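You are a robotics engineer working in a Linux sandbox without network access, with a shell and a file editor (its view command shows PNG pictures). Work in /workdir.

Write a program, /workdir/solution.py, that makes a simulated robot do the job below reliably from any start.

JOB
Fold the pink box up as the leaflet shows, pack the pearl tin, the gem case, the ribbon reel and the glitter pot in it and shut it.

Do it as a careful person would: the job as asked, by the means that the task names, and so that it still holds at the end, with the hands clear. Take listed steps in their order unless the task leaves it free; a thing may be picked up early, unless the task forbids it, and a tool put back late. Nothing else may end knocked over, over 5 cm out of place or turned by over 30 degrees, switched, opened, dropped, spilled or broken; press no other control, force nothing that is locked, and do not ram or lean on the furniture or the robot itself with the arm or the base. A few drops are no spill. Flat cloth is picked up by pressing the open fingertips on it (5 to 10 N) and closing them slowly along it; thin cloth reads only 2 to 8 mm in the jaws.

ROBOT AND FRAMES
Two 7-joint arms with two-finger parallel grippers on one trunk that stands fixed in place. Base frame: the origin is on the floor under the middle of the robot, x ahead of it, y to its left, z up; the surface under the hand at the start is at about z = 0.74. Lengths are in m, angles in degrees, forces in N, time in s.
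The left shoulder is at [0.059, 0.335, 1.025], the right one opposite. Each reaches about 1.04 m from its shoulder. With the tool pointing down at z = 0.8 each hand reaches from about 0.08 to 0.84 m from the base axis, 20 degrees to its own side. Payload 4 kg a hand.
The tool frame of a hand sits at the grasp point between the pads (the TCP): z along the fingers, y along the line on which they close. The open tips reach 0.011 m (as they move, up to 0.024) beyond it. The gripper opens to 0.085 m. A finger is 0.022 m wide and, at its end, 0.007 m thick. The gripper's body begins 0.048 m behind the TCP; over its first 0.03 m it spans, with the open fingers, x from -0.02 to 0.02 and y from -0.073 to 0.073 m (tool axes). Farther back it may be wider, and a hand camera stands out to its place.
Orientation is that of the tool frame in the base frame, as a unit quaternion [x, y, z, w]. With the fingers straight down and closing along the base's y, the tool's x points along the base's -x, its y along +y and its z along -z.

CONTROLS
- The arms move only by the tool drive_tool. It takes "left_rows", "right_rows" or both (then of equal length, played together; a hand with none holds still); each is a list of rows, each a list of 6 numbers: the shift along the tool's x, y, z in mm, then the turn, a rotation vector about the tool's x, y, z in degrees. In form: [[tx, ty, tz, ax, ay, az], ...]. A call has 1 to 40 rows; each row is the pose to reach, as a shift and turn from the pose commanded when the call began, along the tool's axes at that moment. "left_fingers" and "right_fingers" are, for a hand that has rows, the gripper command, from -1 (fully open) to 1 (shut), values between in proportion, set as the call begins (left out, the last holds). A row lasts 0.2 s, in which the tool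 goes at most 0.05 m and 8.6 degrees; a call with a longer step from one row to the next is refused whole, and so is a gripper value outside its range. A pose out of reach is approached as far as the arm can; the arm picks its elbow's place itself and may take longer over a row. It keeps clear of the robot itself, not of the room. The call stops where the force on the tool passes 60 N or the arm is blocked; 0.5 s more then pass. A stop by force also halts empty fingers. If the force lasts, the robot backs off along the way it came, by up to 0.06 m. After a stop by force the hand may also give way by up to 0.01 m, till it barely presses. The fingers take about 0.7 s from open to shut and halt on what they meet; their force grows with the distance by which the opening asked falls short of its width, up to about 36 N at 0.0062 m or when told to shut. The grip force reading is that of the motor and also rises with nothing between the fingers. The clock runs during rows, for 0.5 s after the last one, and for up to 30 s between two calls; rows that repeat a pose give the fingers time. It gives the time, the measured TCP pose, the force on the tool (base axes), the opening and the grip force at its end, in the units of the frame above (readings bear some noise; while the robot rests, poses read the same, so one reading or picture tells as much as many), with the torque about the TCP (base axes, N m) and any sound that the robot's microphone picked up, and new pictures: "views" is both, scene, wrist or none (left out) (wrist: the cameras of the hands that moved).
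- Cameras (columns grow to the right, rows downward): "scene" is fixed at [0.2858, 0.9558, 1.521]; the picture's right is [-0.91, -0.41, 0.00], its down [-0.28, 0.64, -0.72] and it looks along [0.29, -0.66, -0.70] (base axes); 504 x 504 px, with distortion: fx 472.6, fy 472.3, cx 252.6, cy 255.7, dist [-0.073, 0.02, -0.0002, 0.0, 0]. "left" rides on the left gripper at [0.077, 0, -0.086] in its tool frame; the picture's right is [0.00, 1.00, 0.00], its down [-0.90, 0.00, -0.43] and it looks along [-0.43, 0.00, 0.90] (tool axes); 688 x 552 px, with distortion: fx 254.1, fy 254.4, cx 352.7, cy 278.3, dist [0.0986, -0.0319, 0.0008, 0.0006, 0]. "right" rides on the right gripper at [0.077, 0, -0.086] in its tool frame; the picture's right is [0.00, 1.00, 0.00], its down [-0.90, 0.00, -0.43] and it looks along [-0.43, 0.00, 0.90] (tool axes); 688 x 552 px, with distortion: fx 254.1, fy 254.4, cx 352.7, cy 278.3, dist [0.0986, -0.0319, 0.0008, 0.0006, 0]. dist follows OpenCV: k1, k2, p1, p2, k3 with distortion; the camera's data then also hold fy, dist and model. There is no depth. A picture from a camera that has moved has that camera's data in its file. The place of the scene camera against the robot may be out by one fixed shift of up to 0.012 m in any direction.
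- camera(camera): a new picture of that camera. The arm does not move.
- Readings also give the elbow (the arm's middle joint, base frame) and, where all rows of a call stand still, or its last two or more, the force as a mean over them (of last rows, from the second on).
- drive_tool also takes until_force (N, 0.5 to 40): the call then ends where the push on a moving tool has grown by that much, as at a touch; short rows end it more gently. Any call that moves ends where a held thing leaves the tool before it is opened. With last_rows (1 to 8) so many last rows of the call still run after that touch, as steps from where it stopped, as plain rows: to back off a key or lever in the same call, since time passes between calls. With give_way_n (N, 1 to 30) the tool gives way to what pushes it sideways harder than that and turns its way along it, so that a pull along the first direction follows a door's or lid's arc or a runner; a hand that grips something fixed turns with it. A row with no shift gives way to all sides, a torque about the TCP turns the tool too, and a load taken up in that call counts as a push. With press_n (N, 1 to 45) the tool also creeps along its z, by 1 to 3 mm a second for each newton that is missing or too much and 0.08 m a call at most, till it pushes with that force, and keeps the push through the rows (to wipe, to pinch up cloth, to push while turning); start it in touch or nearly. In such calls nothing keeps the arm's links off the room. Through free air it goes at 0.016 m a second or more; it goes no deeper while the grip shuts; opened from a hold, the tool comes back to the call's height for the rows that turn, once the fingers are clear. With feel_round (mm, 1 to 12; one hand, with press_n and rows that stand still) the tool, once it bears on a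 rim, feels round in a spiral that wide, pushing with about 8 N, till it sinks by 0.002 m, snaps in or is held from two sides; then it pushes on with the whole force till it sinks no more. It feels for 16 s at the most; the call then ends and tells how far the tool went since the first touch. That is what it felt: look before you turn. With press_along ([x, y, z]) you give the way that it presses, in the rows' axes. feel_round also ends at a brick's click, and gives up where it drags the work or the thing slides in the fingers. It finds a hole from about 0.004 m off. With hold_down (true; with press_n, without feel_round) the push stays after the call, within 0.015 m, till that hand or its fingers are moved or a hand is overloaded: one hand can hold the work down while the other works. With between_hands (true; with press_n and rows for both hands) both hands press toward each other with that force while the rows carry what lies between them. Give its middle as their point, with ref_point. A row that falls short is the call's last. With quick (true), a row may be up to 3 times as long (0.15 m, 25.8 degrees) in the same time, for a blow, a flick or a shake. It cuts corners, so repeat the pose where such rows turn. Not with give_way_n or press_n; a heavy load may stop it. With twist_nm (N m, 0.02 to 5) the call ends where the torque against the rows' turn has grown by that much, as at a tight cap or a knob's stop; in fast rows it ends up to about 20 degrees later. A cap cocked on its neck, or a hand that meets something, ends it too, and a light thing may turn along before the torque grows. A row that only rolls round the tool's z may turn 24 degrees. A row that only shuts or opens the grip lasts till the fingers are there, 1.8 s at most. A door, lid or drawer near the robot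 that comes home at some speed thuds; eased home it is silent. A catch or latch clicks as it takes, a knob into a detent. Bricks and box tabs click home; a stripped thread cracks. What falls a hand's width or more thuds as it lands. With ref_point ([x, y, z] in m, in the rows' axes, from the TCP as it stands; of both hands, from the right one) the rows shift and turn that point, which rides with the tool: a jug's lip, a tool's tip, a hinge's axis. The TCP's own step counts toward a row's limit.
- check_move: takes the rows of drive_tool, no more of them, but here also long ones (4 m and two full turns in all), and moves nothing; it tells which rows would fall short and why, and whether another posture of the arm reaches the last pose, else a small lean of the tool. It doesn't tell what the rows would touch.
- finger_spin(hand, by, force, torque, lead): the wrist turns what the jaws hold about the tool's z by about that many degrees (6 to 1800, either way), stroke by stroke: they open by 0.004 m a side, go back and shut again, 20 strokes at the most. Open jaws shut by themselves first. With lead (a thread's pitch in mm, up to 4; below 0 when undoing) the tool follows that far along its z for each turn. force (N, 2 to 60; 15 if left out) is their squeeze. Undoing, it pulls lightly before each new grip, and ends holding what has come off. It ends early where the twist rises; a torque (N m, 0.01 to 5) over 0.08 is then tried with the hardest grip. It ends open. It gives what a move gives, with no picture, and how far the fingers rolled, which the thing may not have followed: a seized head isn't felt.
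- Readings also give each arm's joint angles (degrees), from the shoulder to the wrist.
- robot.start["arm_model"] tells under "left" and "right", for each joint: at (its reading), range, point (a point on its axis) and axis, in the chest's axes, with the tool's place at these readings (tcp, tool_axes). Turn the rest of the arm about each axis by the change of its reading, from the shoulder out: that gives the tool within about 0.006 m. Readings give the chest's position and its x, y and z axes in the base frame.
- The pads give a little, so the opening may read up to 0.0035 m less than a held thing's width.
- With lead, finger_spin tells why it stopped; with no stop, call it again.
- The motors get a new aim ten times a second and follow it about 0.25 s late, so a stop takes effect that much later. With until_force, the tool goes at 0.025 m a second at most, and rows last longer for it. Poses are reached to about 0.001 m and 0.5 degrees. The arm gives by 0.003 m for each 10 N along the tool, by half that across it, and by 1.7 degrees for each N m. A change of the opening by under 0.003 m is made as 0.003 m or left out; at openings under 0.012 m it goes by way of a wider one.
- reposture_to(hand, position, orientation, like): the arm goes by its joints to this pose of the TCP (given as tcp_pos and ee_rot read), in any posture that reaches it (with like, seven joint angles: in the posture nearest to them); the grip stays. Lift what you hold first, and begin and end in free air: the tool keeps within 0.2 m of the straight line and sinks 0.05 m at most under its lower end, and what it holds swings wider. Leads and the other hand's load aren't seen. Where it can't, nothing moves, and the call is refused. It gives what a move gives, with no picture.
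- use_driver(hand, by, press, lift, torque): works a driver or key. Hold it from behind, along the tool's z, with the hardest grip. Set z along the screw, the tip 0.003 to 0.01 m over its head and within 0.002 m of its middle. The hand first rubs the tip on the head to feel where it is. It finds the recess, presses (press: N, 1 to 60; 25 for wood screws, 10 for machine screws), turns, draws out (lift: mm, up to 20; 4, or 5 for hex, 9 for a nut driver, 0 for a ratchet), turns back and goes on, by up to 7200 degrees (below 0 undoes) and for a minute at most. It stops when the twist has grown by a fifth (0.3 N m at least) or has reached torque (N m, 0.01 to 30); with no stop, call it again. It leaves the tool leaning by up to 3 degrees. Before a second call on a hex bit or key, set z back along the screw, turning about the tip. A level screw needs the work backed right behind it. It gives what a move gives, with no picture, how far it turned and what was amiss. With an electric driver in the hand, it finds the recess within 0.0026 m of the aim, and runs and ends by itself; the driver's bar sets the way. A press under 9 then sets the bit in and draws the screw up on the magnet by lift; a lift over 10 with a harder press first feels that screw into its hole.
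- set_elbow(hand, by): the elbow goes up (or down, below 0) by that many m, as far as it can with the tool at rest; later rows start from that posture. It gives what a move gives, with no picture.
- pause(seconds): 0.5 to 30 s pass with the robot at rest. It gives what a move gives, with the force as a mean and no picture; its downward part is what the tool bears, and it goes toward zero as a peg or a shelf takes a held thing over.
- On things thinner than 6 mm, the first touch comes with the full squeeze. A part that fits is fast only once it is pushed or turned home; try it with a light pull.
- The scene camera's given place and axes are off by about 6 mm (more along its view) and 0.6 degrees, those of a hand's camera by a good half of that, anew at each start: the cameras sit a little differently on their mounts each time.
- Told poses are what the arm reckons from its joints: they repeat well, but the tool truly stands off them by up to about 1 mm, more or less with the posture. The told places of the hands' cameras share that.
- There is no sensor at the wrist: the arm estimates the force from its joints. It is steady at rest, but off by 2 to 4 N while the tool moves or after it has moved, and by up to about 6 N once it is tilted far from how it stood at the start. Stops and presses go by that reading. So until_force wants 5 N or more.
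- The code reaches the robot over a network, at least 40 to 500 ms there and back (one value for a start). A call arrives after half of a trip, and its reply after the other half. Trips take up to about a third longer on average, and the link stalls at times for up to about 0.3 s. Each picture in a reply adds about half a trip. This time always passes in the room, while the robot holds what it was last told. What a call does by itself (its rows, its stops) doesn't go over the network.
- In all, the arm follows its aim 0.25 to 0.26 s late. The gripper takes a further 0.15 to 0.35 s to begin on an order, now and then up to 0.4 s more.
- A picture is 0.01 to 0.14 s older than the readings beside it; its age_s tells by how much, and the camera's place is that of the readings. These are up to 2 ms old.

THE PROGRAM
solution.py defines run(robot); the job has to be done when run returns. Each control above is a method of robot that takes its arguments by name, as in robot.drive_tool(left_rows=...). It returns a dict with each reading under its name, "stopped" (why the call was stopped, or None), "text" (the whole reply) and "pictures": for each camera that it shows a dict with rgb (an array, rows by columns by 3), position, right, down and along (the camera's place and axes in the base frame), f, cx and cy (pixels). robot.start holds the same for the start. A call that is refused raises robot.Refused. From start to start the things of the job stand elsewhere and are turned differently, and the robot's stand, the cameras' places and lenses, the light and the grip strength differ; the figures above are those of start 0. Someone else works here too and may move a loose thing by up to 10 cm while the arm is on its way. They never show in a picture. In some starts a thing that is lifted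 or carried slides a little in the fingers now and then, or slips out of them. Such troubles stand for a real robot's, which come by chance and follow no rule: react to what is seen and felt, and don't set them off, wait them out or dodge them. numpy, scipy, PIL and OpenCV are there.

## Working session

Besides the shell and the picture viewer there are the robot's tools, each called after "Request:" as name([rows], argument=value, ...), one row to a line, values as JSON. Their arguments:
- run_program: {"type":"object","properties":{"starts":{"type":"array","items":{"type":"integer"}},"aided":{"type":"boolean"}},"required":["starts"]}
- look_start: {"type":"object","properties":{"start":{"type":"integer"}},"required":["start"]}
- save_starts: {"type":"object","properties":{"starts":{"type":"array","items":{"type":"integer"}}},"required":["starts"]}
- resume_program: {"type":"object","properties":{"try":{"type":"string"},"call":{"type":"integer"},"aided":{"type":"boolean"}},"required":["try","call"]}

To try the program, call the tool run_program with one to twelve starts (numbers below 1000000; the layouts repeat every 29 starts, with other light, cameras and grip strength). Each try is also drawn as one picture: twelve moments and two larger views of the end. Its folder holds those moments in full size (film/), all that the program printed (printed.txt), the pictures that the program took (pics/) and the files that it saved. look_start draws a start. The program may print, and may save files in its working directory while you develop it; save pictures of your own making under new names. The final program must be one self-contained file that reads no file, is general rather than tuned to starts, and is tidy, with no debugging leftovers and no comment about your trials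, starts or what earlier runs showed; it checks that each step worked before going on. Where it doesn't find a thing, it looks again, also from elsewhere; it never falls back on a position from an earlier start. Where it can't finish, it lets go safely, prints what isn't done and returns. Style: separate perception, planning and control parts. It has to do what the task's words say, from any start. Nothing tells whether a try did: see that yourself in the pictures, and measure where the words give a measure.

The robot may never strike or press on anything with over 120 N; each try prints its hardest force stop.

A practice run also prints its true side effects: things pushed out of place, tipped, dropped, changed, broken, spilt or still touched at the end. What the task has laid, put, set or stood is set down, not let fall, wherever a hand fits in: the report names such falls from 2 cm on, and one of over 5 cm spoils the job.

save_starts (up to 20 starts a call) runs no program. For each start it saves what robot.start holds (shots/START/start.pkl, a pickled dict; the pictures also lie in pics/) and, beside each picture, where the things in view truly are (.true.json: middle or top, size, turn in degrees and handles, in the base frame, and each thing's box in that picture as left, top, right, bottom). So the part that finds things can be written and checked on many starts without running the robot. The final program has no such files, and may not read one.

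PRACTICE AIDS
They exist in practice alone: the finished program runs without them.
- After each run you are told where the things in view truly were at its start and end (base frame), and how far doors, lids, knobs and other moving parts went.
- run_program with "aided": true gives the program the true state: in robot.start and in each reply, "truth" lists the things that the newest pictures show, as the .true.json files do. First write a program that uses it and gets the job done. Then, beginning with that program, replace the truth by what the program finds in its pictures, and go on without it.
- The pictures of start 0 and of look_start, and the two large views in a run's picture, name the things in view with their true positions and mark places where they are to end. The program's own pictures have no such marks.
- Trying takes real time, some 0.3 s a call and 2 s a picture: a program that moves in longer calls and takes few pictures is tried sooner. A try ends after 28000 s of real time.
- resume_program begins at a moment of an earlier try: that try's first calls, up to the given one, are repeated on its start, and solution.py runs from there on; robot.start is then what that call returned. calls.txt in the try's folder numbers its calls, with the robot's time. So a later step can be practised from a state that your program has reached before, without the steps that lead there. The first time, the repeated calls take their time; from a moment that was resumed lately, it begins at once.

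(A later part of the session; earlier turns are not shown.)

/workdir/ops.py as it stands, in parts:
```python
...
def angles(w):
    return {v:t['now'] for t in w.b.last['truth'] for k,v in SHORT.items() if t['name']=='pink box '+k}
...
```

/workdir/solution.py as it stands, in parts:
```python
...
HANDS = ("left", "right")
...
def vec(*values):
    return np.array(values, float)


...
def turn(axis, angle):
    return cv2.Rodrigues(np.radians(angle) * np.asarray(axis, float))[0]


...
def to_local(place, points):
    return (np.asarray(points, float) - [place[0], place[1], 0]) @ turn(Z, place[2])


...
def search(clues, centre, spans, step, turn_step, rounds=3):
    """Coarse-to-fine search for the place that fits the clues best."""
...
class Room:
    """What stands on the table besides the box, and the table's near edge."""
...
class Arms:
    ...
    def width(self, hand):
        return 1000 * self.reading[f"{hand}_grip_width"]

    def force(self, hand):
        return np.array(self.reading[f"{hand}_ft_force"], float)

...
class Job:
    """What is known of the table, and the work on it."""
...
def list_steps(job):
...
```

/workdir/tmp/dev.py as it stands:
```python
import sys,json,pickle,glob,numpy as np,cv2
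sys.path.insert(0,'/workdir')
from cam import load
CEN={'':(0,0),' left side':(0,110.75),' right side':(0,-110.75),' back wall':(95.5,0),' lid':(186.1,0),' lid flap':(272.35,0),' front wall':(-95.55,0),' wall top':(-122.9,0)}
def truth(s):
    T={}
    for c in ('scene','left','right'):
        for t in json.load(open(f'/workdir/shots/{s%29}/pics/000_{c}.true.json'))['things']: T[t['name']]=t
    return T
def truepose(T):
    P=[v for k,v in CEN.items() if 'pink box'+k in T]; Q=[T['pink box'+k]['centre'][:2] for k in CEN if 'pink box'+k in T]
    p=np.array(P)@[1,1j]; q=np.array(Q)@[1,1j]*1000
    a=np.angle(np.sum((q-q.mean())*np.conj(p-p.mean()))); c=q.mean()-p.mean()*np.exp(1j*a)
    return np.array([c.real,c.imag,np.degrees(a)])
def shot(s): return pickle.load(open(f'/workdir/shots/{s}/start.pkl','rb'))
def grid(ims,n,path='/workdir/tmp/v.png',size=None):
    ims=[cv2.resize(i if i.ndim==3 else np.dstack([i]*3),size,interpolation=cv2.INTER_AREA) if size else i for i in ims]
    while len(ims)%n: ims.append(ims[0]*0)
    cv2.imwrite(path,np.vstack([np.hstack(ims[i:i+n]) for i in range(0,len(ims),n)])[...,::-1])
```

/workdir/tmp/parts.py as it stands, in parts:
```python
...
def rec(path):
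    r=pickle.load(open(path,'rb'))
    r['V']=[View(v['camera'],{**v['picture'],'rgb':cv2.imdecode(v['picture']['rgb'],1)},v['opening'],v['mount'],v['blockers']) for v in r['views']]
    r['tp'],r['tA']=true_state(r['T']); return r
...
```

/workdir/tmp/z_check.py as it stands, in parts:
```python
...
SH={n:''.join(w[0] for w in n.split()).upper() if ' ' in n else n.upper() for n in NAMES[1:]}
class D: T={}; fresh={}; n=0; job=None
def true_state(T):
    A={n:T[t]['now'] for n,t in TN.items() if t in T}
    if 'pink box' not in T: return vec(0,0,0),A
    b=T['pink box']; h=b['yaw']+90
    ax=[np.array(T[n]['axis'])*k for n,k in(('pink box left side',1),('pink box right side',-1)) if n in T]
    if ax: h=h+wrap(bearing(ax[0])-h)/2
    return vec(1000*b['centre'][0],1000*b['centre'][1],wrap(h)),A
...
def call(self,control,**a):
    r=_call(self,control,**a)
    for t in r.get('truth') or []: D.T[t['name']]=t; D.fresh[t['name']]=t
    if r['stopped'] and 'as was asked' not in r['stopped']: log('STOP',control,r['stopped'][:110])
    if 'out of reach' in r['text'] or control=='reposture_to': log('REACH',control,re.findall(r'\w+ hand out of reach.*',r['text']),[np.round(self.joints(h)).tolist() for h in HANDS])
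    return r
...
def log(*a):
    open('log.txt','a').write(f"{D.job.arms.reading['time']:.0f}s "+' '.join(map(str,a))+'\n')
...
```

```bash
cd /workdir; cat src/h_job.py; cat tmp/parts.py; grep -v "REACH reposture" runs/062_start40/log.txt | cut -c1-220
```

```text
# ------------------------------------------------------------------------------------- the job

class Job:
    """What is known of the table, and the work on it."""

    def __init__(self, robot):
        self.arms = Arms(robot)
        self.mounts = {camera: np.zeros(6) for camera in ("scene", *HANDS)}
        self.place, self.angles, self.room = None, {}, None

    # Looking

    def view(self, camera, picture=None):
        picture = picture or self.arms.call("camera", camera=camera)["pictures"][camera]
        blockers = np.vstack([self.arms.balls(hand) for hand in HANDS if hand != camera])
        return View(camera, picture, self.arms.width(camera) if camera in HANDS else None, self.mounts[camera], blockers)

    def survey(self):
        """Find the blank and what stands around it, and calibrate the cameras on the blank."""
        first = [self.view(camera, picture) for camera, picture in self.arms.reading["pictures"].items()]
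        views = first
        for _ in range(3):
            place = search_box(views, vec(480, 100, 0), {}, (200, 280, 180))
            views = []
            for poses in survey_poses(place):
                self.arms.travel({hand: [pose] for hand, pose in poses.items()}, dict.fromkeys(HANDS, 0))
                views += [self.view(hand) for hand in HANDS]
            views.append(self.view("scene"))
            self.place, _, quality = fit_box(views, search_box(views, place, {}, (30, 30, 8)), {}, self.mounts)
            tray, tray_quality = find_tray(first + views)
            if quality > 0.7 and tray_quality > 0.2:
                edge = find_table_edge(views, min(self.place[0] - 60, tray[0] - 70))
                self.room = Room(tray, find_easel(first + views[:2])[0], edge)
                return
            for mount in self.mounts.values():
                mount[:] = 0
            views = views[-3:]
        raise Trouble("the blank and the tray are not both to be found")

    def look(self, usual=()):
        """Stand back and see where the box is and how the hinges that were worked on stand."""
        elsewhere, lost = survey_poses(self.place), False
        for attempt in range(5):
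            self.arms.come_back(elsewhere[attempt % 3] if lost else look_poses(self.room, self.place))
            place, angles, quality = track_box([self.view(hand) for hand in HANDS], self.place, self.angles, dict(usual))
            lost = quality < 0.45
            if not lost:
                far = np.linalg.norm(place[:2] - self.place[:2]) > 40
                self.place, self.angles = place, angles
                if not far:
                    return
        raise Trouble("the box is not to be seen")

    def glance(self, hands):
        """Make sure, right before touching it, that the box is still where it was."""
        if has_moved([self.view(hand) for hand in hands], self.place, self.angles):
            raise Trouble("the box has been moved")

    # Carrying plans out

    def perform(self, moves):
        """Make moves of the box frame; True if the last one ended at a touch."""
        touched = False
        for move in moves:
            paths = {hand: [world_pose(self.place, pose) for pose in path] for hand, path in move.paths.items()}
            touched = getattr(self.arms, move.control)(paths, **move.options)
        return touched

    def take_hold(self, plan):
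        self.perform(plan["reach"])
        self.glance(HANDS)
        self.perform(plan["hold"])

    def feel_edge(self, moves):
        """Push against a card edge, and correct the box's place by where it stopped the fingers."""
        self.perform(moves)
        (hand, path), = moves[-1].paths.items()
        before, after = (to_world(self.place, tip) for tip, _ in path[-2:])
        outward = unit((before - after) * [1, 1, 0])
        offset = (self.arms.pose(hand)[0] - after) @ outward - FEEL_DEPTH
        if abs(offset) > 6:
            raise Trouble("the card's edge is not felt where it should be")
        self.place = self.place + offset * outward
        return hand, outward

    def make_room(self, plans):
        """Slide the box by one of its walls if the next plan has no room where it is."""
        strain = self.room.plan_strain(plans[0], self.place[None])[0]
        slide = plan_slide(self.room, self.place, self.angles, plans) if strain > 4 else None
        if slide is None or self.room.plan_strain(plans[0], slide.route[-1:])[0] > strain - 3:
            return
        hand, pose, route = slide
        self.arms.come_back({OTHER[hand]: park_pose(OTHER[hand])})
        self.perform([travel({hand: backed(pose, 75)}, {hand: 34})])
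        self.glance([hand])
        self.perform([drive(hand, [pose], 15), grip(hand, pose)])
        try:
            self.arms.drive({hand: [world_pose(place, pose) for place in route[1:]]}, 15)
        finally:
            tip, axes = self.arms.pose(hand)
            self.place = min(route, key=lambda place: np.linalg.norm(world_pose(place, pose)[0] - tip)
                             + angle_between(world_pose(place, pose)[1], axes))
        self.perform([fingers(hand, pose, 20), drive(hand, [backed(pose, 75)])])
        self.look()

    # The kinds of work

    def lift_edge(self, plan):
        for phase in LIFTS:
            hand, outward = self.feel_edge(plan["feel"])
            self.perform(plan[phase])
            if self.arms.force(hand) @ outward > 4:
                return
            self.perform(plan["withdraw"])
        raise Trouble("the card's edge keeps slipping off the fingers")

    def crease(self, plan):
        self.take_hold(plan)
        if "feel" in plan:
            self.lift_edge(plan)
        self.perform(plan["fold"])

    def fold_front(self, plan):
        self.take_hold(plan)
        if "feel" in plan:
            self.feel_edge(plan["feel"])
            self.perform(plan["lift"])
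        if "grip" in plan:
            try:
                self.perform(plan["grip"])
            except Trouble:
                self.perform(plan["miss"])
                raise
            self.perform(plan["crease"])
        self.arms.clicks = self.angles.get("tabs", 0)
        self.perform(plan["roll"] + plan["lock"])
        for _ in range(3):
            self.perform(plan["squeeze"])
            self.angles["tabs"] = self.arms.clicks
            if self.arms.clicks >= 2:
                break
        self.perform(plan["leave"])

    def shut(self, plan):
        self.take_hold(plan)
        for phase in ("swing", "tuck", "press", "leave"):
            self.perform(plan[phase])

    # Packing

    def pack(self, _):
        self.arms.come_back({"left": park_pose("left")})
        viewpoint = 0
        for _ in range(16):
            self.arms.come_back({"right": packing_view(self.place, self.room.tray, viewpoint)})
            view = self.view("right")
            if has_moved([view], self.place, self.angles):
                raise Trouble("the box has been moved")
            spots = find_supplies(view, self.place, self.room.tray)
            name = next((name for name in SUPPLIES if name not in spots or not is_packed(self.place, spots[name])), None)
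            if name is None:
                self.angles["packed"] = 1
                return
            viewpoint = 0 if name in spots else viewpoint + 1
            if name in spots:
                try:
                    self.put_in(name, spots)
                except Trouble as trouble:
                    print(f"{name}: {trouble}")
                    self.arms.withdraw(100)
        raise Trouble(f"the {name} is not packed")

    def put_in(self, name, spots):
        def plan_for(spot):
            heading = grip_heading(self.room, self.place, self.angles, name, {**spots, name: spot})
            return plan_supply(name, to_local(self.place, self.room.foot(spot)), heading)

        self.perform(plan_for(spots[name])["reach"])
        spot = find_supply(self.view("right"), name, spots[name], 12, self.room.tray)
        if spot is None:
            raise Trouble("it has been moved")
        plan = plan_for(spot)
        if self.perform(plan["lower"]):
            raise Trouble("something is in the fingers' way")
        for phase in ("grip", "lift", "carry", "set down"):
            self.perform(plan[phase])
            self.arms.check_grip("right")
        self.perform(plan["release"])

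    # The whole

    def carry_out(self, step, later):
        for attempt in range(4):
            if step.is_done(self.angles, slack=6 * attempt):
                return
            try:
                self.make_room(plans_ahead([step, *later], self.angles))
                step.work(self, step.plan(self.angles))
            except Trouble as trouble:
                print(f"{step.title}: {trouble}")
                self.arms.withdraw(120)
            self.look({name: usual for name, (usual, _) in step.leaves.items() if name in PANELS})
        if not step.is_done(self.angles, slack=20):
            raise Trouble("it does not come right")


class Step(namedtuple("Step", "title plan work leaves")):
    """`leaves` gives, for each hinge, the usual angle after the step and the least that will do."""

    def is_done(self, angles, slack):
        return all(angles.get(name, 0) >= least - slack * least / 90 for name, (_, least) in self.leaves.items())


def plans_ahead(steps, angles):
    plans = []
    for step in steps:
        plans.append(step.plan(angles))
        angles = {**angles, **{name: usual for name, (usual, _) in step.leaves.items()}}
    return plans


def list_steps(job):
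    def side_leaves(side):
        return {f"{side} side": (88, 70), f"{side} front ear": (-18, -90), f"{side} back ear": (-18, -90)}

    first = min(HANDS, key=lambda side: plan_first_side(job.room, job.place, side, {})[1])
    return [
        Step(f"fold up the {first} side", lambda angles: plan_first_side(job.room, job.place, first, angles)[0],
             Job.crease, side_leaves(first)),
        Step(f"fold up the {OTHER[first]} side", partial(plan_side, OTHER[first]), Job.crease, side_leaves(OTHER[first])),
        *[Step(f"turn in the {side} front ear", partial(plan_ear, side, "front"),
               Job.crease, {f"{side} front ear": (79, 68)}) for side in HANDS],
        Step("roll the front wall and lock it", plan_front, Job.fold_front,
             {"front wall": (89, 78), "wall top": (86, 45), "inner wall": (92, 45), "tabs": (2, 1)}),
        *[Step(f"turn in the {side} back ear", partial(plan_ear, side, "back"),
               Job.crease, {f"{side} back ear": (102, 88)}) for side in HANDS],
        *[Step(f"crease the {side} wing", partial(plan_wing, side),
               Job.crease, {f"{side} wing": (101, 93)}) for side in HANDS],
        Step("crease the flap", plan_flap, Job.crease, {"flap": (48, 36)}),
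        Step("raise the back wall", plan_back_wall, Job.crease, {"back wall": (41, 30)}),
        Step("pack the supplies", plan_packing, Job.pack, {"packed": (1, 1)}),
        Step("shut the lid", plan_shutting, Job.shut, {"back wall": (88, 80), "lid": (94, 85), "flap": (86, 0)}),
    ]


def run(robot):
    job, steps = Job(robot), None
    try:
        job.survey()
        job.look()
        steps = list_steps(job)
        while steps:
            job.carry_out(steps[0], steps[1:])
            steps.pop(0)
    except Trouble as trouble:
        print(f"Giving up: {trouble}. Not done:", ", ".join(step.title for step in steps) if steps else "everything")
        job.arms.withdraw(200)
import glob,sys
sys.path.insert(0,'/workdir/tmp')
from dev import *
exec(compile(''.join(open(f).read() for f in sorted(glob.glob('/workdir/src/[a-y]_*.py'))),'job','exec'))
np.set_printoptions(precision=1,suppress=True,linewidth=170)
def startviews(s):
    S=shot(s); return [View(c,p,None if c=='scene' else 85) for c,p in S['pictures'].items()]
def ev(m): return ((m+1)*127).astype(np.uint8)
TN={n:'pink box '+n.replace('wing','lid wing').replace('flap','lid flap') for n in NAMES[1:]}
SHN={n:''.join(w[0] for w in n.split()).upper() if ' ' in n else n.upper() for n in NAMES[1:]}
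def true_state(T):
    A={n:T[t]['now'] for n,t in TN.items() if t in T}
    A={**dict.fromkeys(TN,0),**A}; b=T['pink box']; h=b['yaw']+90
    ax=[np.array(T[n]['axis'])*k for n,k in(('pink box left side',1),('pink box right side',-1)) if n in T]
    if ax: h=h+wrap(bearing(ax[0])-h)/2
    return vec(1000*b['centre'][0],1000*b['centre'][1],wrap(h)),A
def rec(path):
    r=pickle.load(open(path,'rb'))
    r['V']=[View(v['camera'],{**v['picture'],'rgb':cv2.imdecode(v['picture']['rgb'],1)},v['opening'],v['mount'],v['blockers']) for v in r['views']]
    r['tp'],r['tA']=true_state(r['T']); return r
def overlay(view,place,angles,color=(0,255,0)):
    im=np.clip(view.rgb,0,255).astype(np.uint8).copy()
    for p in Shape(angles).edges(view,place)[2]: cv2.circle(im,(int(p[0]*16),int(p[1]*16)),14,color,-1,cv2.LINE_AA,4)
    return im
def crop(im,view,place,w=440,h=330,at=(50,0,20)):
    u,v=view.project(to_world(place,vec(*at))); u=int(np.clip(u-w/2,0,im.shape[1]-w)); v=int(np.clip(v-h/2,0,im.shape[0]-h)); return im[v:v+h,u:u+w]
36s survey [508.  93. -30.] err [-0.3 -0.2 -0. ] tray [ 466. -196.   21.] q0.51 err [ 3. -3.] easel [694. 325.  18.] edge 247.0
43s 2 look [508  93 -30] err [ 0.2 -0.2  0. ] q0.96  
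98s 4 look [509  94 -30] err [-0.  -0.8  0.1] q0.94 LS 86/86 LFE -16/-12 LBE -16/-12 
139s 6 look [464  95   0] err [ 0.1 -0.3  0.2] q0.91  
185s 8 look [465  94   0] err [ 0.3 -0.5  0.1] q0.82 RS 87/88 RFE -12/-14 RBE -14/-14 
219s 10 look [467  96   0] err [-0.2 -0.4  0.1] q0.78 LFE 77/75 
246s 12 look [467  96   0] err [ 0.  -0.3  0.2] q0.79 RFE 78/77 
354s REACH drive_tool ['right hand out of reach, approached as far as the arm can: row 5 (row 5: joint 7 at its end (1 is at the shoulder); short by 0.001 m and 14.0 degrees)'] [[-9.0, 28.0, -12.0, 93.0, -22.0, 61.0, -70
370s 14 look [475  93  -1] err [ 0.8 -0.2 -0.1] q0.75 FW 36/52 WT 56/41 IW 82/73 clicks 0
424s REACH drive_tool ['right hand out of reach, approached as far as the arm can: row 4 (row 4: joint 7 at its end (1 is at the shoulder); short by 0.0 m and 6.0 degrees)'] [[-8.0, 30.0, -12.0, 91.0, -22.0, 62.0, -68.0]
442s 16 look [475  92  -1] err [ 0.8 -0.9  0. ] q0.71 FW 90/89 WT 86/86 IW 92/93 clicks 2
484s 18 look [475  93  -1] err [ 0.3 -1.8  0.3] q0.70 LBE 106/101 
527s 20 look [476  93  -1] err [ 0.8 -0.9  0.2] q0.68 RBE 102/103 
574s 22 look [478  94  -1] err [-0.1 -1.2  0.2] q0.67 LW 101/102 
612s 24 look [481  94  -1] err [ 0.7 -1.3 -0.1] q0.61 RW 99/102 
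651s 26 look [406 183  -1] err [ 0.1 -1.7  0.3] q0.62  
689s 28 look [407 184  -1] err [-0.  -1.5  0.3] q0.63 FLAP 48/48 
771s 30 look [407 185  -1] err [ 0.6  0.1 -0. ] q0.59 BW 41/40 
786s 32 supplies pea[   9 -353]e2 gem[  86 -322]e1 rib[  39 -432]e1 gli[ 115 -401]e3
792s 33 near pearl tin [-0.5  0.4]
814s 35 supplies pea[25 35]e3 gem[  86 -322]e1 rib[  39 -432]e1 gli[ 115 -401]e3
822s 36 near gem case [-0.5 -1.6]
846s 38 supplies pea[26 35]e2 gem[ 25 -36]e3 rib[  39 -432]e1 gli[ 116 -401]e2
851s 39 near ribbon reel [-1.5 -0.6]
876s 41 supplies pea[26 35]e2 gem[ 25 -36]e3 rib[-32  34]e4 gli[ 116 -401]e2
880s 42 near glitter pot [-1.5  0.4]
904s 44 supplies pea[25 35]e3 gem[ 24 -37]e4 rib[-32  34]e4 gli[-31 -36]e2
918s 45 look [407 185  -1] err [ 0.8 -0.   0. ] q0.57  
996s 47 look [404 188   1] err [ 0.4 -1.1 -0.3] q0.82 BW 89/88 LID 92/93 FLAP 86/87 
```

```bash
cd /workdir; cat runs/062_start40/printed.txt | head; awk '{print}' runs/062_start40/calls.txt | awk -F'[ :]' '{print}' | sed -n 1,3p | cut -c1-400; grep -n "" runs/062_start40/calls.txt | awk 'NR>=135 && NR<=205' | cut -c1-170
```

```text
1 3.9 s drive_tool
2 8.1 s reposture_to
3 11.5 s reposture_to
135:135 300.6 s drive_tool
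136:136 302.2 s drive_tool
137:137 304.3 s drive_tool
138:138 310.0 s reposture_to
139:139 312.1 s drive_tool
140:140 315.3 s drive_tool
141:141 319.6 s drive_tool
142:142 321.2 s drive_tool
143:143 322.4 s drive_tool
144:144 324.5 s drive_tool
145:145 327.4 s drive_tool
146:146 328.4 s drive_tool
147:147 329.9 s drive_tool
148:148 332.7 s drive_tool
149:149 334.7 s drive_tool
150:150 336.6 s drive_tool
151:151 338.6 s drive_tool
152:152 340.5 s drive_tool
153:153 342.5 s drive_tool
154:154 344.1 s drive_tool
155:155 345.5 s drive_tool
156:156 346.8 s drive_tool
157:157 347.9 s drive_tool
158:158 350.5 s drive_tool
159:159 353.6 s drive_tool
160:160 367.4 s reposture_to
161:161 370.1 s drive_tool
162:162 370.4 s camera
163:163 370.8 s camera
164:164 374.9 s drive_tool
165:165 377.2 s reposture_to
166:166 379.2 s reposture_to
167:167 383.8 s drive_tool
168:168 384.1 s camera
169:169 384.6 s camera
170:170 386.7 s drive_tool
171:171 388.3 s drive_tool
172:172 391.0 s drive_tool
173:173 394.1 s drive_tool
174:174 399.0 s drive_tool
175:175 400.6 s drive_tool
176:176 401.8 s drive_tool
177:177 403.1 s drive_tool
178:178 406.2 s drive_tool
179:179 407.1 s drive_tool
180:180 408.7 s drive_tool
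181:181 410.7 s drive_tool
182:182 412.9 s drive_tool
183:183 414.4 s drive_tool
184:184 415.8 s drive_tool
185:185 416.9 s drive_tool
186:186 418.0 s drive_tool
187:187 420.6 s drive_tool
188:188 424.5 s drive_tool
189:189 438.8 s reposture_to
190:190 441.7 s drive_tool
191:191 442.0 s camera
192:192 442.4 s camera
193:193 446.9 s drive_tool
194:194 447.2 s camera
195:195 447.6 s camera
196:196 449.9 s drive_tool
197:197 451.5 s drive_tool
198:198 452.8 s drive_tool
199:199 457.0 s drive_tool
200:200 472.8 s pause
201:201 475.8 s drive_tool
202:202 476.9 s drive_tool
203:203 478.3 s drive_tool
204:204 481.1 s drive_tool
205:205 482.5 s drive_tool
```

```bash
cd /workdir; cat tmp/t_show.py; cat tmp/dev.py | head -40; ls runs/062_start40 | head -80 | tr '\n' ' '; ls runs/062_start40/film
```

```text
exec(open('/workdir/tmp/parts.py').read())
ims=[]
for a in sys.argv[2:]:
    s,n=a.split(':'); f=glob.glob(f'runs/*{s}/rec{int(n):03d}_*.pkl')[-1]; r=rec(f); print(f,r.get('name'))
    for v in r['V']: ims.append(np.clip(v.rgb,0,255).astype(np.uint8)[:460])
grid(ims,int(sys.argv[1]))
import sys,json,pickle,glob,numpy as np,cv2
sys.path.insert(0,'/workdir')
from cam import load
CEN={'':(0,0),' left side':(0,110.75),' right side':(0,-110.75),' back wall':(95.5,0),' lid':(186.1,0),' lid flap':(272.35,0),' front wall':(-95.55,0),' wall top':(-122.9,0)}
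def truth(s):
    T={}
    for c in ('scene','left','right'):
        for t in json.load(open(f'/workdir/shots/{s%29}/pics/000_{c}.true.json'))['things']: T[t['name']]=t
    return T
def truepose(T):
    P=[v for k,v in CEN.items() if 'pink box'+k in T]; Q=[T['pink box'+k]['centre'][:2] for k in CEN if 'pink box'+k in T]
    p=np.array(P)@[1,1j]; q=np.array(Q)@[1,1j]*1000
    a=np.angle(np.sum((q-q.mean())*np.conj(p-p.mean()))); c=q.mean()-p.mean()*np.exp(1j*a)
    return np.array([c.real,c.imag,np.degrees(a)])
def shot(s): return pickle.load(open(f'/workdir/shots/{s}/start.pkl','rb'))
def grid(ims,n,path='/workdir/tmp/v.png',size=None):
    ims=[cv2.resize(i if i.ndim==3 else np.dstack([i]*3),size,interpolation=cv2.INTER_AREA) if size else i for i in ims]
    while len(ims)%n: ims.append(ims[0]*0)
    cv2.imwrite(path,np.vstack([np.hstack(ims[i:i+n]) for i in range(0,len(ims),n)])[...,::-1])
calls.txt film film.png log.txt pics printed.txt rec001_survey.pkl rec002_look.pkl rec003_glance.pkl rec004_look.pkl rec005_glance.pkl rec006_look.pkl rec007_glance.pkl rec008_look.pkl rec009_glance.pkl rec010_look.pkl rec011_glance.pkl rec012_look.pkl rec013_glance.pkl rec014_look.pkl rec015_glance.pkl rec016_look.pkl rec017_glance.pkl rec018_look.pkl rec019_glance.pkl rec020_look.pkl rec021_glance.pkl rec022_look.pkl rec023_glance.pkl rec024_look.pkl rec025_glance.pkl rec026_look.pkl rec027_glance.pkl rec028_look.pkl rec029_glance.pkl rec030_look.pkl rec031_glance.pkl rec032_supply.pkl rec033_near.pkl rec034_glance.pkl rec035_supply.pkl rec036_near.pkl rec037_glance.pkl rec038_supply.pkl rec039_near.pkl rec040_glance.pkl rec041_supply.pkl rec042_near.pkl rec043_glance.pkl rec044_supply.pkl rec045_look.pkl rec046_glance.pkl rec047_look.pkl solution.py 00_0s.png
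01_37s.png
02_54s.png
03_113s.png
04_174s.png
05_219s.png
06_310s.png
07_388s.png
08_569s.png
09_786s.png
10_874s.png
11_997s.png
```

```bash
cd /workdir; for d in runs/06[0-2]_*; do [ -f $d/log.txt ] && echo $d && grep " look " $d/log.txt | grep -B1 "FW " | cut -c1-150; done
```

```text
runs/061_start29
184s 10 look [525 170  13] err [-0.6 -0.3 -0.2] q0.78 RFE 78/75 
276s 12 look [531 169  12] err [-0.9  0.7 -0.2] q0.79 FW 45/51 WT 86/42 IW 32/71 clicks 0
328s 14 look [532 168  12] err [ 0.3 -0.4  0.1] q0.72 FW 90/89 WT 84/84 IW 92/96 clicks 2
runs/061_start30
199s 10 look [474  85  -2] err [ 1.   0.6 -0.3] q0.78 LFE 75/75 
261s 12 look [476  84  -3] err [ 0.4  0.1 -0.5] q0.80 FW 1/0 WT 0/2 IW 0/-1 clicks 0
320s 14 look [478  83  -3] err [ 1.2  0.2 -0.5] q0.79 FW 1/0 WT -2/2 IW 2/-1 clicks 0
382s 16 look [481  82  -3] err [ 0.9 -0.1  0.1] q0.76 FW 3/0 WT -2/5 IW 2/-1 clicks 0
443s 18 look [483  81  -3] err [ 1.   0.4 -0.1] q0.77 FW 3/0 WT -2/5 IW 2/-1 clicks 0
runs/061_start32
runs/061_start33
236s 12 look [434 176   3] err [ 0.8  1.4 -0.2] q0.73 RFE 77/76 
327s 14 look [439 175   2] err [ 0.8  0.9 -0.5] q0.82 FW 51/52 WT 34/45 IW 90/71 clicks 0
383s 16 look [440 174   2] err [ 1.3  0.8 -0. ] q0.64 FW 87/89 WT 84/83 IW 92/96 clicks 2
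runs/061_start35
214s 12 look [447 167   1] err [-0.1 -0.5  0.2] q0.80 RFE 78/76 
302s 14 look [449 165   1] err [ 0.4 -0.9  0.4] q0.72 FW 91/89 WT 80/88 IW 92/91 clicks 2
runs/061_start37
237s 10 look [432 144   4] err [0.2 0.9 0.4] q0.77 RFE 78/76 
344s 12 look [459 139  -4] err [1.2 2.4 0.1] q0.52 FW 96/53 WT 82/38 IW 92/69 clicks 0
runs/062_start30
222s 12 look [490  83  -2] err [ 0.7  0.  -0.3] q0.80 RFE 75/74 
326s 14 look [494  81  -3] err [ 0.8 -0.1  0.1] q0.69 FW 90/89 WT 84/90 IW 90/90 clicks 2
runs/062_start32
228s 12 look [506  46  -7] err [-0.3 -0.7 -0.6] q0.77 RFE 73/73 
332s 14 look [510  42  -7] err [-0.1 -0.5 -0.3] q0.70 FW 90/89 WT 84/88 IW 84/91 clicks 2
runs/062_start37
303s 14 look [448 114   0] err [0.7 0.2 0.6] q0.81 RFE 78/76 
401s 16 look [451 113   0] err [ 0.8 -1.1  0.6] q0.75 FW 89/89 WT 106/85 IW 92/94 clicks 2
runs/062_start39
253s 14 look [438 200   6] err [ 0.6 -0.5  0.4] q0.77 RFE 79/77 
342s 16 look [440 197   6] err [ 0.3 -0.6  0.3] q0.73 FW 92/89 WT 82/83 IW 92/96 clicks 2
runs/062_start40
246s 12 look [467  96   0] err [ 0.  -0.3  0.2] q0.79 RFE 78/77 
370s 14 look [475  93  -1] err [ 0.8 -0.2 -0.1] q0.75 FW 36/52 WT 56/41 IW 82/73 clicks 0
442s 16 look [475  92  -1] err [ 0.8 -0.9  0. ] q0.71 FW 90/89 WT 86/86 IW 92/93 clicks 2
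runs/062_start41
214s 12 look [461 139   0] err [-0.   1.5 -0.6] q0.76 RFE 75/75 
317s 14 look [466 137  -1] err [-0.2  0.8 -0.5] q0.82 FW 51/52 WT 30/45 IW 92/72 clicks 0
374s 16 look [466 136  -1] err [0.5 0.  0.1] q0.68 FW 90/89 WT 82/90 IW 92/89 clicks 2
```

```bash
cd /workdir; grep -v "REACH reposture" runs/062_start30/log.txt | cut -c1-200 | tail -32; cat runs/062_start30/printed.txt
```

```text
172s 8 look [488  82  -2] err [ 0.9  0.3 -0.3] q0.83 LS 88/88 LFE -18/-15 LBE -16/-15 
197s 10 look [489  84  -2] err [ 1.1  0.6 -0.3] q0.81 LFE 77/75 
222s 12 look [490  83  -2] err [ 0.7  0.  -0.3] q0.80 RFE 75/74 
312s REACH drive_tool ['right hand out of reach, approached as far as the arm can: row 5 (row 5: joint 7 at its end (1 is at the shoulder); short by 0.0 m and 13.0 degrees)'] [[-6.0, 30.0, -10.0, 90.0
326s 14 look [494  81  -3] err [ 0.8 -0.1  0.1] q0.69 FW 90/89 WT 84/90 IW 90/90 clicks 2
364s 16 look [495  83  -3] err [ 1.  -0.2  0. ] q0.63 LBE 108/101 
401s 18 look [496  83  -3] err [ 1.6  0.6 -0. ] q0.59 RBE 102/103 
446s 20 look [498  84  -3] err [ 0.9 -0.4  0.1] q0.64 LW 101/101 
480s 22 look [423 144   2] err [ 1.8 -0.3 -0.1] q0.59  
514s 24 look [424 144   2] err [ 1.4 -0.5 -0.1] q0.61 RW 100/101 
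551s 26 look [439 101  17] err [ 1.5 -0.4  0.2] q0.59  
584s 28 look [441 101  17] err [ 1.7 -0.5  0.1] q0.60 FLAP 48/47 
614s 30 look [441  87  17] err [ 1.6  0.1 -0. ] q0.59  
684s 32 look [441  88  17] err [ 0.7  0.4 -0.4] q0.58 BW 39/39 
698s 34 supplies pea[  64 -367]e83 gem[  47 -247]e1 rib[  -3 -315]e86 gli[ 115 -297]e2
705s 35 near pearl tin [ 77.8 -27.6]
726s 37 supplies pea[31 37]e355 gem[  47 -247]e1 rib[  -3 -315]e352 gli[ 116 -297]e1
734s 38 near gem case [-1.2 -0.6]
754s 40 supplies pea[31 37]e355 gem[ 25 -35]e3 rib[  -3 -314]e351 gli[ 115 -297]e2
758s 41 near ribbon reel [ 107.8 -356.6]
767s 43 supplies pea[30 37]e395 gem[ 25 -35]e3 rib[  49 -357]e392 gli[ 113 -297]e2
772s 44 near ribbon reel [ 135.8 -369.6]
793s 46 supplies pea[31 37]e61 gem[ 25 -35]e3 rib[-30  35]e61 gli[ 116 -297]e1
800s 47 near glitter pot [-0.2  2.4]
820s 49 supplies pea[31 37]e61 gem[ 25 -36]e2 rib[-30  35]e61 gli[-33 -35]e2
829s 50 look [440  91  18] err [ 1.4  0.6 -0.2] q0.60  
878s STOP drive_tool stopped in row 4 (left hand): the held thing left the tool; the commanded pose is now the measured one
891s 52 look [456 106  21] err [ 1.5 -0.4 -0.2] q0.45 BW 3/50 LID 94/40 FLAP -3/70 
900s 53 look [441 102  21] err [-14.4  -4.3  -0.2] q0.43 BW 72/50 LID 4/40 FLAP 94/70 
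913s 54 look [456 107  20] err [ 1.2  1.5 -0.7] q0.58 BW 53/50 LID 37/40 FLAP 78/70 
974s 56 look [462 109  21] err [ 6.   1.6 -0.6] q0.43 BW 126/88 LID 82/94 FLAP 86/85 
985s 57 look [447 103  21] err [-9.2 -3.7 -0.5] q0.78 BW 75/88 LID 107/94 FLAP 86/85 
ribbon reel: something is in the fingers' way
```

```bash
cd /workdir; awk '$2>825 && $2<990' runs/062_start30/calls.txt | tr '\n' ';' | sed 's/ s drive_tool//g'; echo; ls runs/062_start30/film; OMP_NUM_THREADS=1 python3 tmp/t_show.py 2 062_start30:50 062_start30:54 062_start30:57
```

```text
414 825.5;415 828.1 s reposture_to;416 828.9;417 829.0 s camera;418 829.3 s camera;419 831.6;420 833.9 s reposture_to;421 836.0;422 836.1 s camera;423 836.3 s camera;424 838.2;425 839.6;426 841.3;427 844.5;428 847.9;429 851.1;430 852.4;431 853.8;432 854.6;433 855.6;434 856.7;435 857.5;436 860.5;437 862.1;438 869.5;439 872.1;440 873.0;441 876.3;442 877.9;443 879.5;444 882.5;445 884.3;446 885.6;447 887.6 s reposture_to;448 889.9 s reposture_to;449 890.6;450 890.7 s camera;451 890.9 s camera;452 896.0;453 897.8;454 899.5 s reposture_to;455 900.3;456 900.4 s camera;457 900.6 s camera;458 904.3;459 905.9;460 909.1 s reposture_to;461 912.2 s reposture_to;462 913.0;463 913.0 s camera;464 913.2 s camera;465 917.9;466 920.6 s reposture_to;467 923.1;468 923.2 s camera;469 923.4 s camera;470 925.3;471 926.6;472 928.8;473 932.0;474 935.3;475 938.5;476 939.9;477 941.3;478 942.1;479 943.0;480 944.0;481 944.8;482 947.5;483 949.1;484 956.5;485 959.0;486 960.0;487 962.8;488 964.8;489 967.8;490 969.7;491 971.0;492 973.1 s reposture_to;493 974.0;494 974.1 s camera;495 974.2 s camera;496 979.4;497 982.0;498 983.9 s reposture_to;499 984.7;500 984.8 s camera;501 985.0 s camera;
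00_0s.png
01_37s.png
02_63s.png
03_107s.png
04_171s.png
05_213s.png
06_300s.png
07_396s.png
08_550s.png
09_759s.png
10_844s.png
11_985s.png
runs/062_start30/rec050_look.pkl None
runs/062_start30/rec054_look.pkl None
runs/062_start30/rec057_look.pkl None
```

View /workdir/tmp/v.png

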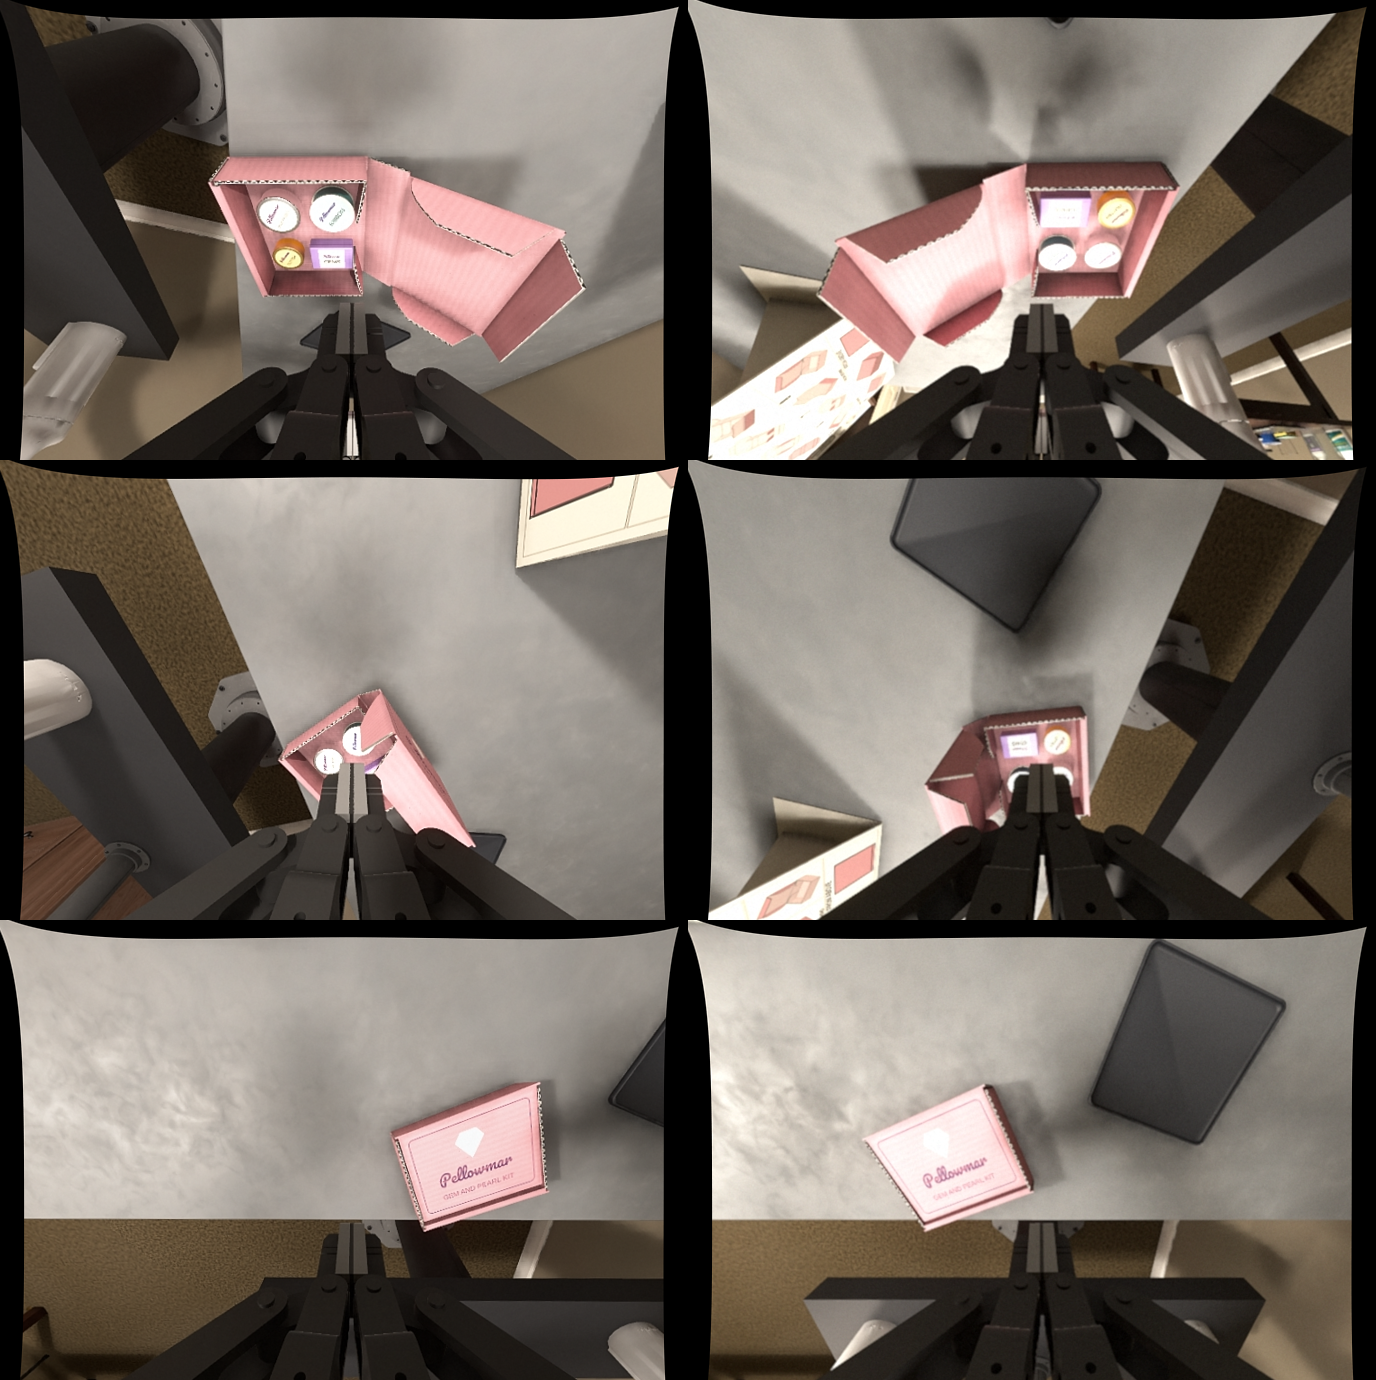

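```bash
cd /workdir; python3 - <<'E'
s=open('tmp/z_check.py').read()
s=s.replace("""    if 'out of reach' in r['text'] or control=='reposture_to': log(""","""    D.calls+=1
    if 'out of reach' in r['text']: log(""")
s=s.replace("class D: T={}; fresh={}; n=0; job=None","class D: T={}; fresh={}; n=0; job=None; calls=0")
s+='''_carry=Job.carry_out
def carry_out(self,step,later):
    r=self.room
    open('states.txt','a').write(repr((D.calls,step.title,self.place.tolist(),{k:float(v) for k,v in self.angles.items()},(r.tray.tolist(),r.easel.tolist(),float(r.edge)),{k:v.tolist() for k,v in self.mounts.items()}))+'\\n')
    _carry(self,step,later)
Job.carry_out=carry_out
_print=print
def print(*a): _print(*a); log('PRINT',*a)
'''
open('tmp/z_check.py','w').write(s)
E
cat > tmp/z_trace.py <<'E'
_perform=Job.perform
def perform(self,moves):
    t=False
    for m in moves:
        t=_perform(self,[m])
        if TRACE(self):
            self.arms.call('camera',camera='scene'); tp,tA=true_state(D.T)
            log('  ',m.control,list(m.paths),'box',np.round(to_local(self.place,vec(*tp[:2],0))[:2],1),round(tp[2]-self.place[2],1),' '.join(f"{SH[n]} {tA.get(n,999):.0f}" for n in WATCH),*[np.round(self.arms.force(h)@turn(Z,self.place[2])).astype(int) for h in HANDS])
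    return t
Job.perform=perform
TRACE=lambda job: True
WATCH=['back wall','lid','flap','left wing','right wing']
E
cat > tmp/mkres.py <<'E'
# usage: mkres.py RUNDIR 'title part' [nsteps] -> tmp/z_res.py ; prints call number
import sys
st=[eval(l) for l in open(sys.argv[1]+'/states.txt')]
s=[x for x in st if sys.argv[2] in x[1]][0]
n=int(sys.argv[3]) if len(sys.argv)>3 else 99
open('tmp/z_res.py','w').write(f'''
STATE={s!r}
def run(robot):
    job=Job(robot); D.job=job; D.calls=STATE[0]; D.inner=False
    job.place=vec(*STATE[2]); job.angles=dict(STATE[3]); job.room=Room(vec(*STATE[4][0]),vec(*STATE[4][1]),STATE[4][2]); job.mounts={{k:vec(*v) for k,v in STATE[5].items()}}
    job.arms.opening={{h:0.0 if job.arms.width(h)<2 else job.arms.width(h) for h in HANDS}}
    steps=list_steps(job); i=[k for k,s in enumerate(steps) if s.title==STATE[1]][0]
    for k in range(i,min(len(steps),i+{n})): job.carry_out(steps[k],steps[k+1:])
''')
print('call',s[0],s[1])
E
OMP_NUM_THREADS=1 python3 - <<'E'
exec(open('/workdir/tmp/parts.py').read())
r=rec('runs/062_start30/rec051_glance.pkl')
import re
l=[x for x in open('runs/062_start30/log.txt') if ' survey ' in x][0]; print(l)
g=lambda k:[float(x) for x in re.search(k+r' \[(.*?)\]',l)[1].split()]
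m={v['camera']:v['mount'].tolist() for v in r['views']}; m['scene']=[0]*6
open('runs/062_start30/states.txt','w').write(repr((418,'shut the lid',r['place'].tolist(),{k:float(v) for k,v in r['angles'].items()},(g('tray'),g('easel'),float(l.split()[-1])),m))+'\n')
print(r['angles'],r['tA'])
E
python3 tmp/mkres.py runs/062_start30 shut; cat build.py; python3 build.py tmp/z_check.py tmp/z_trace.py tmp/z_res.py; tail -3 solution.py
```

```text
31s survey [530. 141.  77.] err [ 0.1 -0.2 -0.2] tray [ 588. -192.  -17.] q0.58 err [ 1. -4.] easel [716. 302.  -4.] edge 346.0

{'right side': np.float64(83.5176962111472), 'right front ear': np.int64(75), 'right back ear': np.int64(102), 'left side': np.float64(87.58124396403808), 'left front ear': np.int64(77), 'left back ear': np.int64(108), 'tabs': 2, 'front wall': np.float64(89.78943180466763), 'wall top': np.int64(84), 'inner wall': np.int64(90), 'left wing': np.float64(101.05025709822974), 'right wing': np.float64(99.55537789287433), 'flap': np.float64(48.47017352886189), 'back wall': np.float64(39.096826066384196), 'packed': 1} {'front wall': 89.4, 'wall top': 88.8, 'inner wall': 90.3, 'back wall': 38.5, 'lid': -0.3, 'flap': 47.0, 'left side': 89.1, 'left front ear': 89.6, 'left back ear': 98.8, 'left wing': 101.1, 'right side': 90.2, 'right front ear': 89.6, 'right back ear': 101.5, 'right wing': 100.8}
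call 418 shut the lid
import glob,sys
files=sorted(glob.glob('/workdir/src/[a-y]_*.py'))
text=''.join(open(f).read() for f in files)
for extra in sys.argv[1:]: text+='\n\n'+open(extra).read()
compile(text,'solution.py','exec')
open('/workdir/solution.py','w').write(text)
print(len(text.splitlines()),'lines')
1751 lines
    job.arms.opening={h:0.0 if job.arms.width(h)<2 else job.arms.width(h) for h in HANDS}
    steps=list_steps(job); i=[k for k,s in enumerate(steps) if s.title==STATE[1]][0]
    for k in range(i,min(len(steps),i+99)): job.carry_out(steps[k],steps[k+1:])
```

Request:
resume_program(try="062_start30", call=418, aided=true)

```text
start 30: the program ran to its end; ended at 892 s after 51 calls; force stops 0; side effects: none; picture: runs/063_start30/film.png
truly, at the start (base frame, m): pink box middle [0.53, 0.141, 0.741], turned -12.0 degrees; pearl tin middle [0.534, -0.214, 0.754], turned 71.0 degrees; pink box inside top [0.53, 0.142, 0.743], turned -12.0 degrees; gem case middle [0.561, -0.134, 0.754], turned 71.0 degrees; ribbon reel middle [0.613, -0.241, 0.754], turned 71.0 degrees; glitter pot middle [0.64, -0.162, 0.754], turned 71.0 degrees; pink box left side middle [0.422, 0.164, 0.741], turned to 0.0 degrees (shut 90.0, open 0.0); pink box left front ear middle [0.401, 0.069, 0.741], turned to -0.0 degrees (shut 90.0, open 0.0); pink box front wall middle [0.509, 0.047, 0.741], turned to -0.0 degrees (shut 90.0, open 0.0); supplies tray middle [0.587, -0.188, 0.745], turned 71.0 degrees; pink box left back ear middle [0.442, 0.257, 0.741], turned to 0.0 degrees (shut 90.0, open 0.0); pink box wall top middle [0.503, 0.02, 0.741], turned to -0.0 degrees (shut 90.0, open 0.0); pink box back wall middle [0.55, 0.234, 0.741], turned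 to -0.0 degrees (shut 90.0, open 0.0); pink box inner wall middle [0.498, -0.006, 0.741], turned to 0.0 degrees (shut 90.0, open 0.0); pink box right side middle [0.638, 0.117, 0.741], turned to 0.0 degrees (shut 90.0, open 0.0); pink box right front ear middle [0.617, 0.022, 0.741], turned to -0.0 degrees (shut 90.0, open 0.0)
truly, at the end (base frame, m): pink box middle [0.434, 0.094, 0.741], turned -68.0 degrees; pink box right lid wing middle [0.467, 0.022, 0.77], turned to 100.7 degrees (shut 90.0, open 0.0); pink box left lid wing middle [0.408, 0.168, 0.77], turned to 101.0 degrees (shut 90.0, open 0.0); pink box right side middle [0.466, 0.014, 0.766], turned to 91.6 degrees (shut 90.0, open 0.0); pink box left side middle [0.402, 0.174, 0.766], turned to 89.7 degrees (shut 90.0, open 0.0); pink box lid middle [0.44, 0.096, 0.788], turned to 92.8 degrees (shut 90.0, open 0.0); pink box back wall middle [0.501, 0.121, 0.766], turned to 88.6 degrees (shut 90.0, open 0.0); pink box wall top middle [0.371, 0.068, 0.79], turned to 88.6 degrees (shut 90.0, open 0.0); pink box lid flap middle [0.378, 0.071, 0.767], turned to 87.1 degrees (shut 90.0, open 0.0); pink box inner wall middle [0.374, 0.07, 0.766], turned to 90.5 degrees (shut 90.0, open 0.0); pink box front wall middle [0.368, 0.067, 0.766], turned to 89.4 degrees (shut 90.0, open 0.0); supplies tray middle [0.587, -0.188, 0.745], turned 71.0 degrees
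truly, parts that move: pink box left side turns from 90 (shut) to 0 (open) degrees: 0 at the start, 0 to 147.4 on the way, 89.7 at the end; pink box left front ear turns from 90 (shut) to 0 (open) degrees: -0 at the start, -30.8 to 149.2 on the way, 89.6 at the end; pink box front wall turns from 90 (shut) to 0 (open) degrees: -0 at the start, -0 to 90.7 on the way, 89.4 at the end; pink box left back ear turns from 90 (shut) to 0 (open) degrees: 0 at the start, -30.8 to 169.1 on the way, 98.2 at the end; pink box wall top turns from 90 (shut) to 0 (open) degrees: -0 at the start, -0.1 to 91.1 on the way, 88.6 at the end; pink box back wall turns from 90 (shut) to 0 (open) degrees: -0 at the start, -0.5 to 90.9 on the way, 88.6 at the end; pink box inner wall turns from 90 (shut) to 0 (open) degrees: 0 at the start, -0.5 to 137.4 on the way, 90.5 at the end; pink box right side turns from 90 (shut) to 0 (open) degrees: 0 at the start, 0 to 141.2 on the way, 91.6 at the end
```

```bash
cd /workdir; cut -c1-170 runs/063_start30/log.txt
```

```text
836s    travel ['left', 'right'] box [-1.5 -0.2] 0.2 BW 38 LID -0 FLAP 47 LW 101 RW 101 [ 1  0 -1] [ 0 -1  2]
839s    hold_down ['right'] box [-1.5 -0.2] 0.2 BW 38 LID -0 FLAP 47 LW 101 RW 101 [ 1  1 -1] [-3 -4 19]
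841s    drive ['left'] box [-1.5 -0.2] 0.2 BW 38 LID -0 FLAP 47 LW 101 RW 101 [ 1  0 -1] [-3 -4 19]
844s    drive ['left'] box [-1.2  0.8] 0.2 BW 85 LID 6 FLAP 47 LW 101 RW 101 [ 3  1 -2] [-2 -4 19]
848s    drive ['left'] box [-1.2  0.8] 0.2 BW 91 LID 54 FLAP 47 LW 101 RW 101 [0 0 2] [-2 -4 19]
851s    drive ['left'] box [-3.8  2.6] 1.2 BW 91 LID 52 FLAP 47 LW 101 RW 101 [1 1 0] [-3 -5 20]
853s    drive ['left'] box [-3.8  2.6] 1.2 BW 91 LID 51 FLAP 47 LW 101 RW 101 [ 3  2 -1] [-2 -5 20]
854s    drive ['left'] box [-5.4  4.2] 1.7 BW 91 LID 49 FLAP 47 LW 101 RW 101 [ 2  2 -1] [-1 -4 20]
855s    drive ['left'] box [-6.4  4.5] 1.7 BW 91 LID 48 FLAP 47 LW 101 RW 101 [0 0 0] [-1 -4 18]
858s    let_go ['right'] box [-6.4  4.5] 3.5 BW 91 LID 49 FLAP 47 LW 101 RW 101 [-1  2  1] [1 0 1]
858s    drive ['left'] box [-6.4  4.5] 3.5 BW 91 LID 56 FLAP 47 LW 101 RW 101 [1 0 0] [ 1 -2  1]
862s    drive ['right'] box [-6.1  5.5] 3.5 BW 91 LID 56 FLAP 47 LW 101 RW 101 [2 0 0] [ 1 -1  1]
864s    drive ['right'] box [-6.1  5.5] 3.5 BW 90 LID 62 FLAP 63 LW 101 RW 101 [ 1  0 -2] [ 0 -2  3]
872s    drive ['left', 'right'] box [-4.2  4.9] 4.0 BW 89 LID 77 FLAP 112 LW 101 RW 101 [4 0 3] [-3 -1  4]
875s    drive ['right'] box [-5.1  5.2] 4.3 BW 90 LID 77 FLAP 97 LW 101 RW 101 [2 0 2] [ 0 -1  1]
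876s    drive ['right'] box [-5.1  5.2] 4.3 BW 90 LID 77 FLAP 97 LW 101 RW 101 [2 0 2] [1 0 1]
879s    drive ['left', 'right'] box [-5.1  5.2] 4.3 BW 90 LID 92 FLAP 88 LW 101 RW 101 [ 0  1 -2] [1 1 4]
881s    drive ['left'] box [-5.1  5.2] 4.3 BW 90 LID 92 FLAP 88 LW 101 RW 101 [ 0  1 -4] [1 0 3]
884s    drive ['right'] box [-5.1  5.2] 4.3 BW 89 LID 93 FLAP 88 LW 101 RW 101 [ 0  1 -4] [ 2 -1  1]
892s 2 look [436  93  21] err [ 1.7 -0.5 -0.4] q0.60 BW 87/89 LID 117/93 FLAP 86/87 
```

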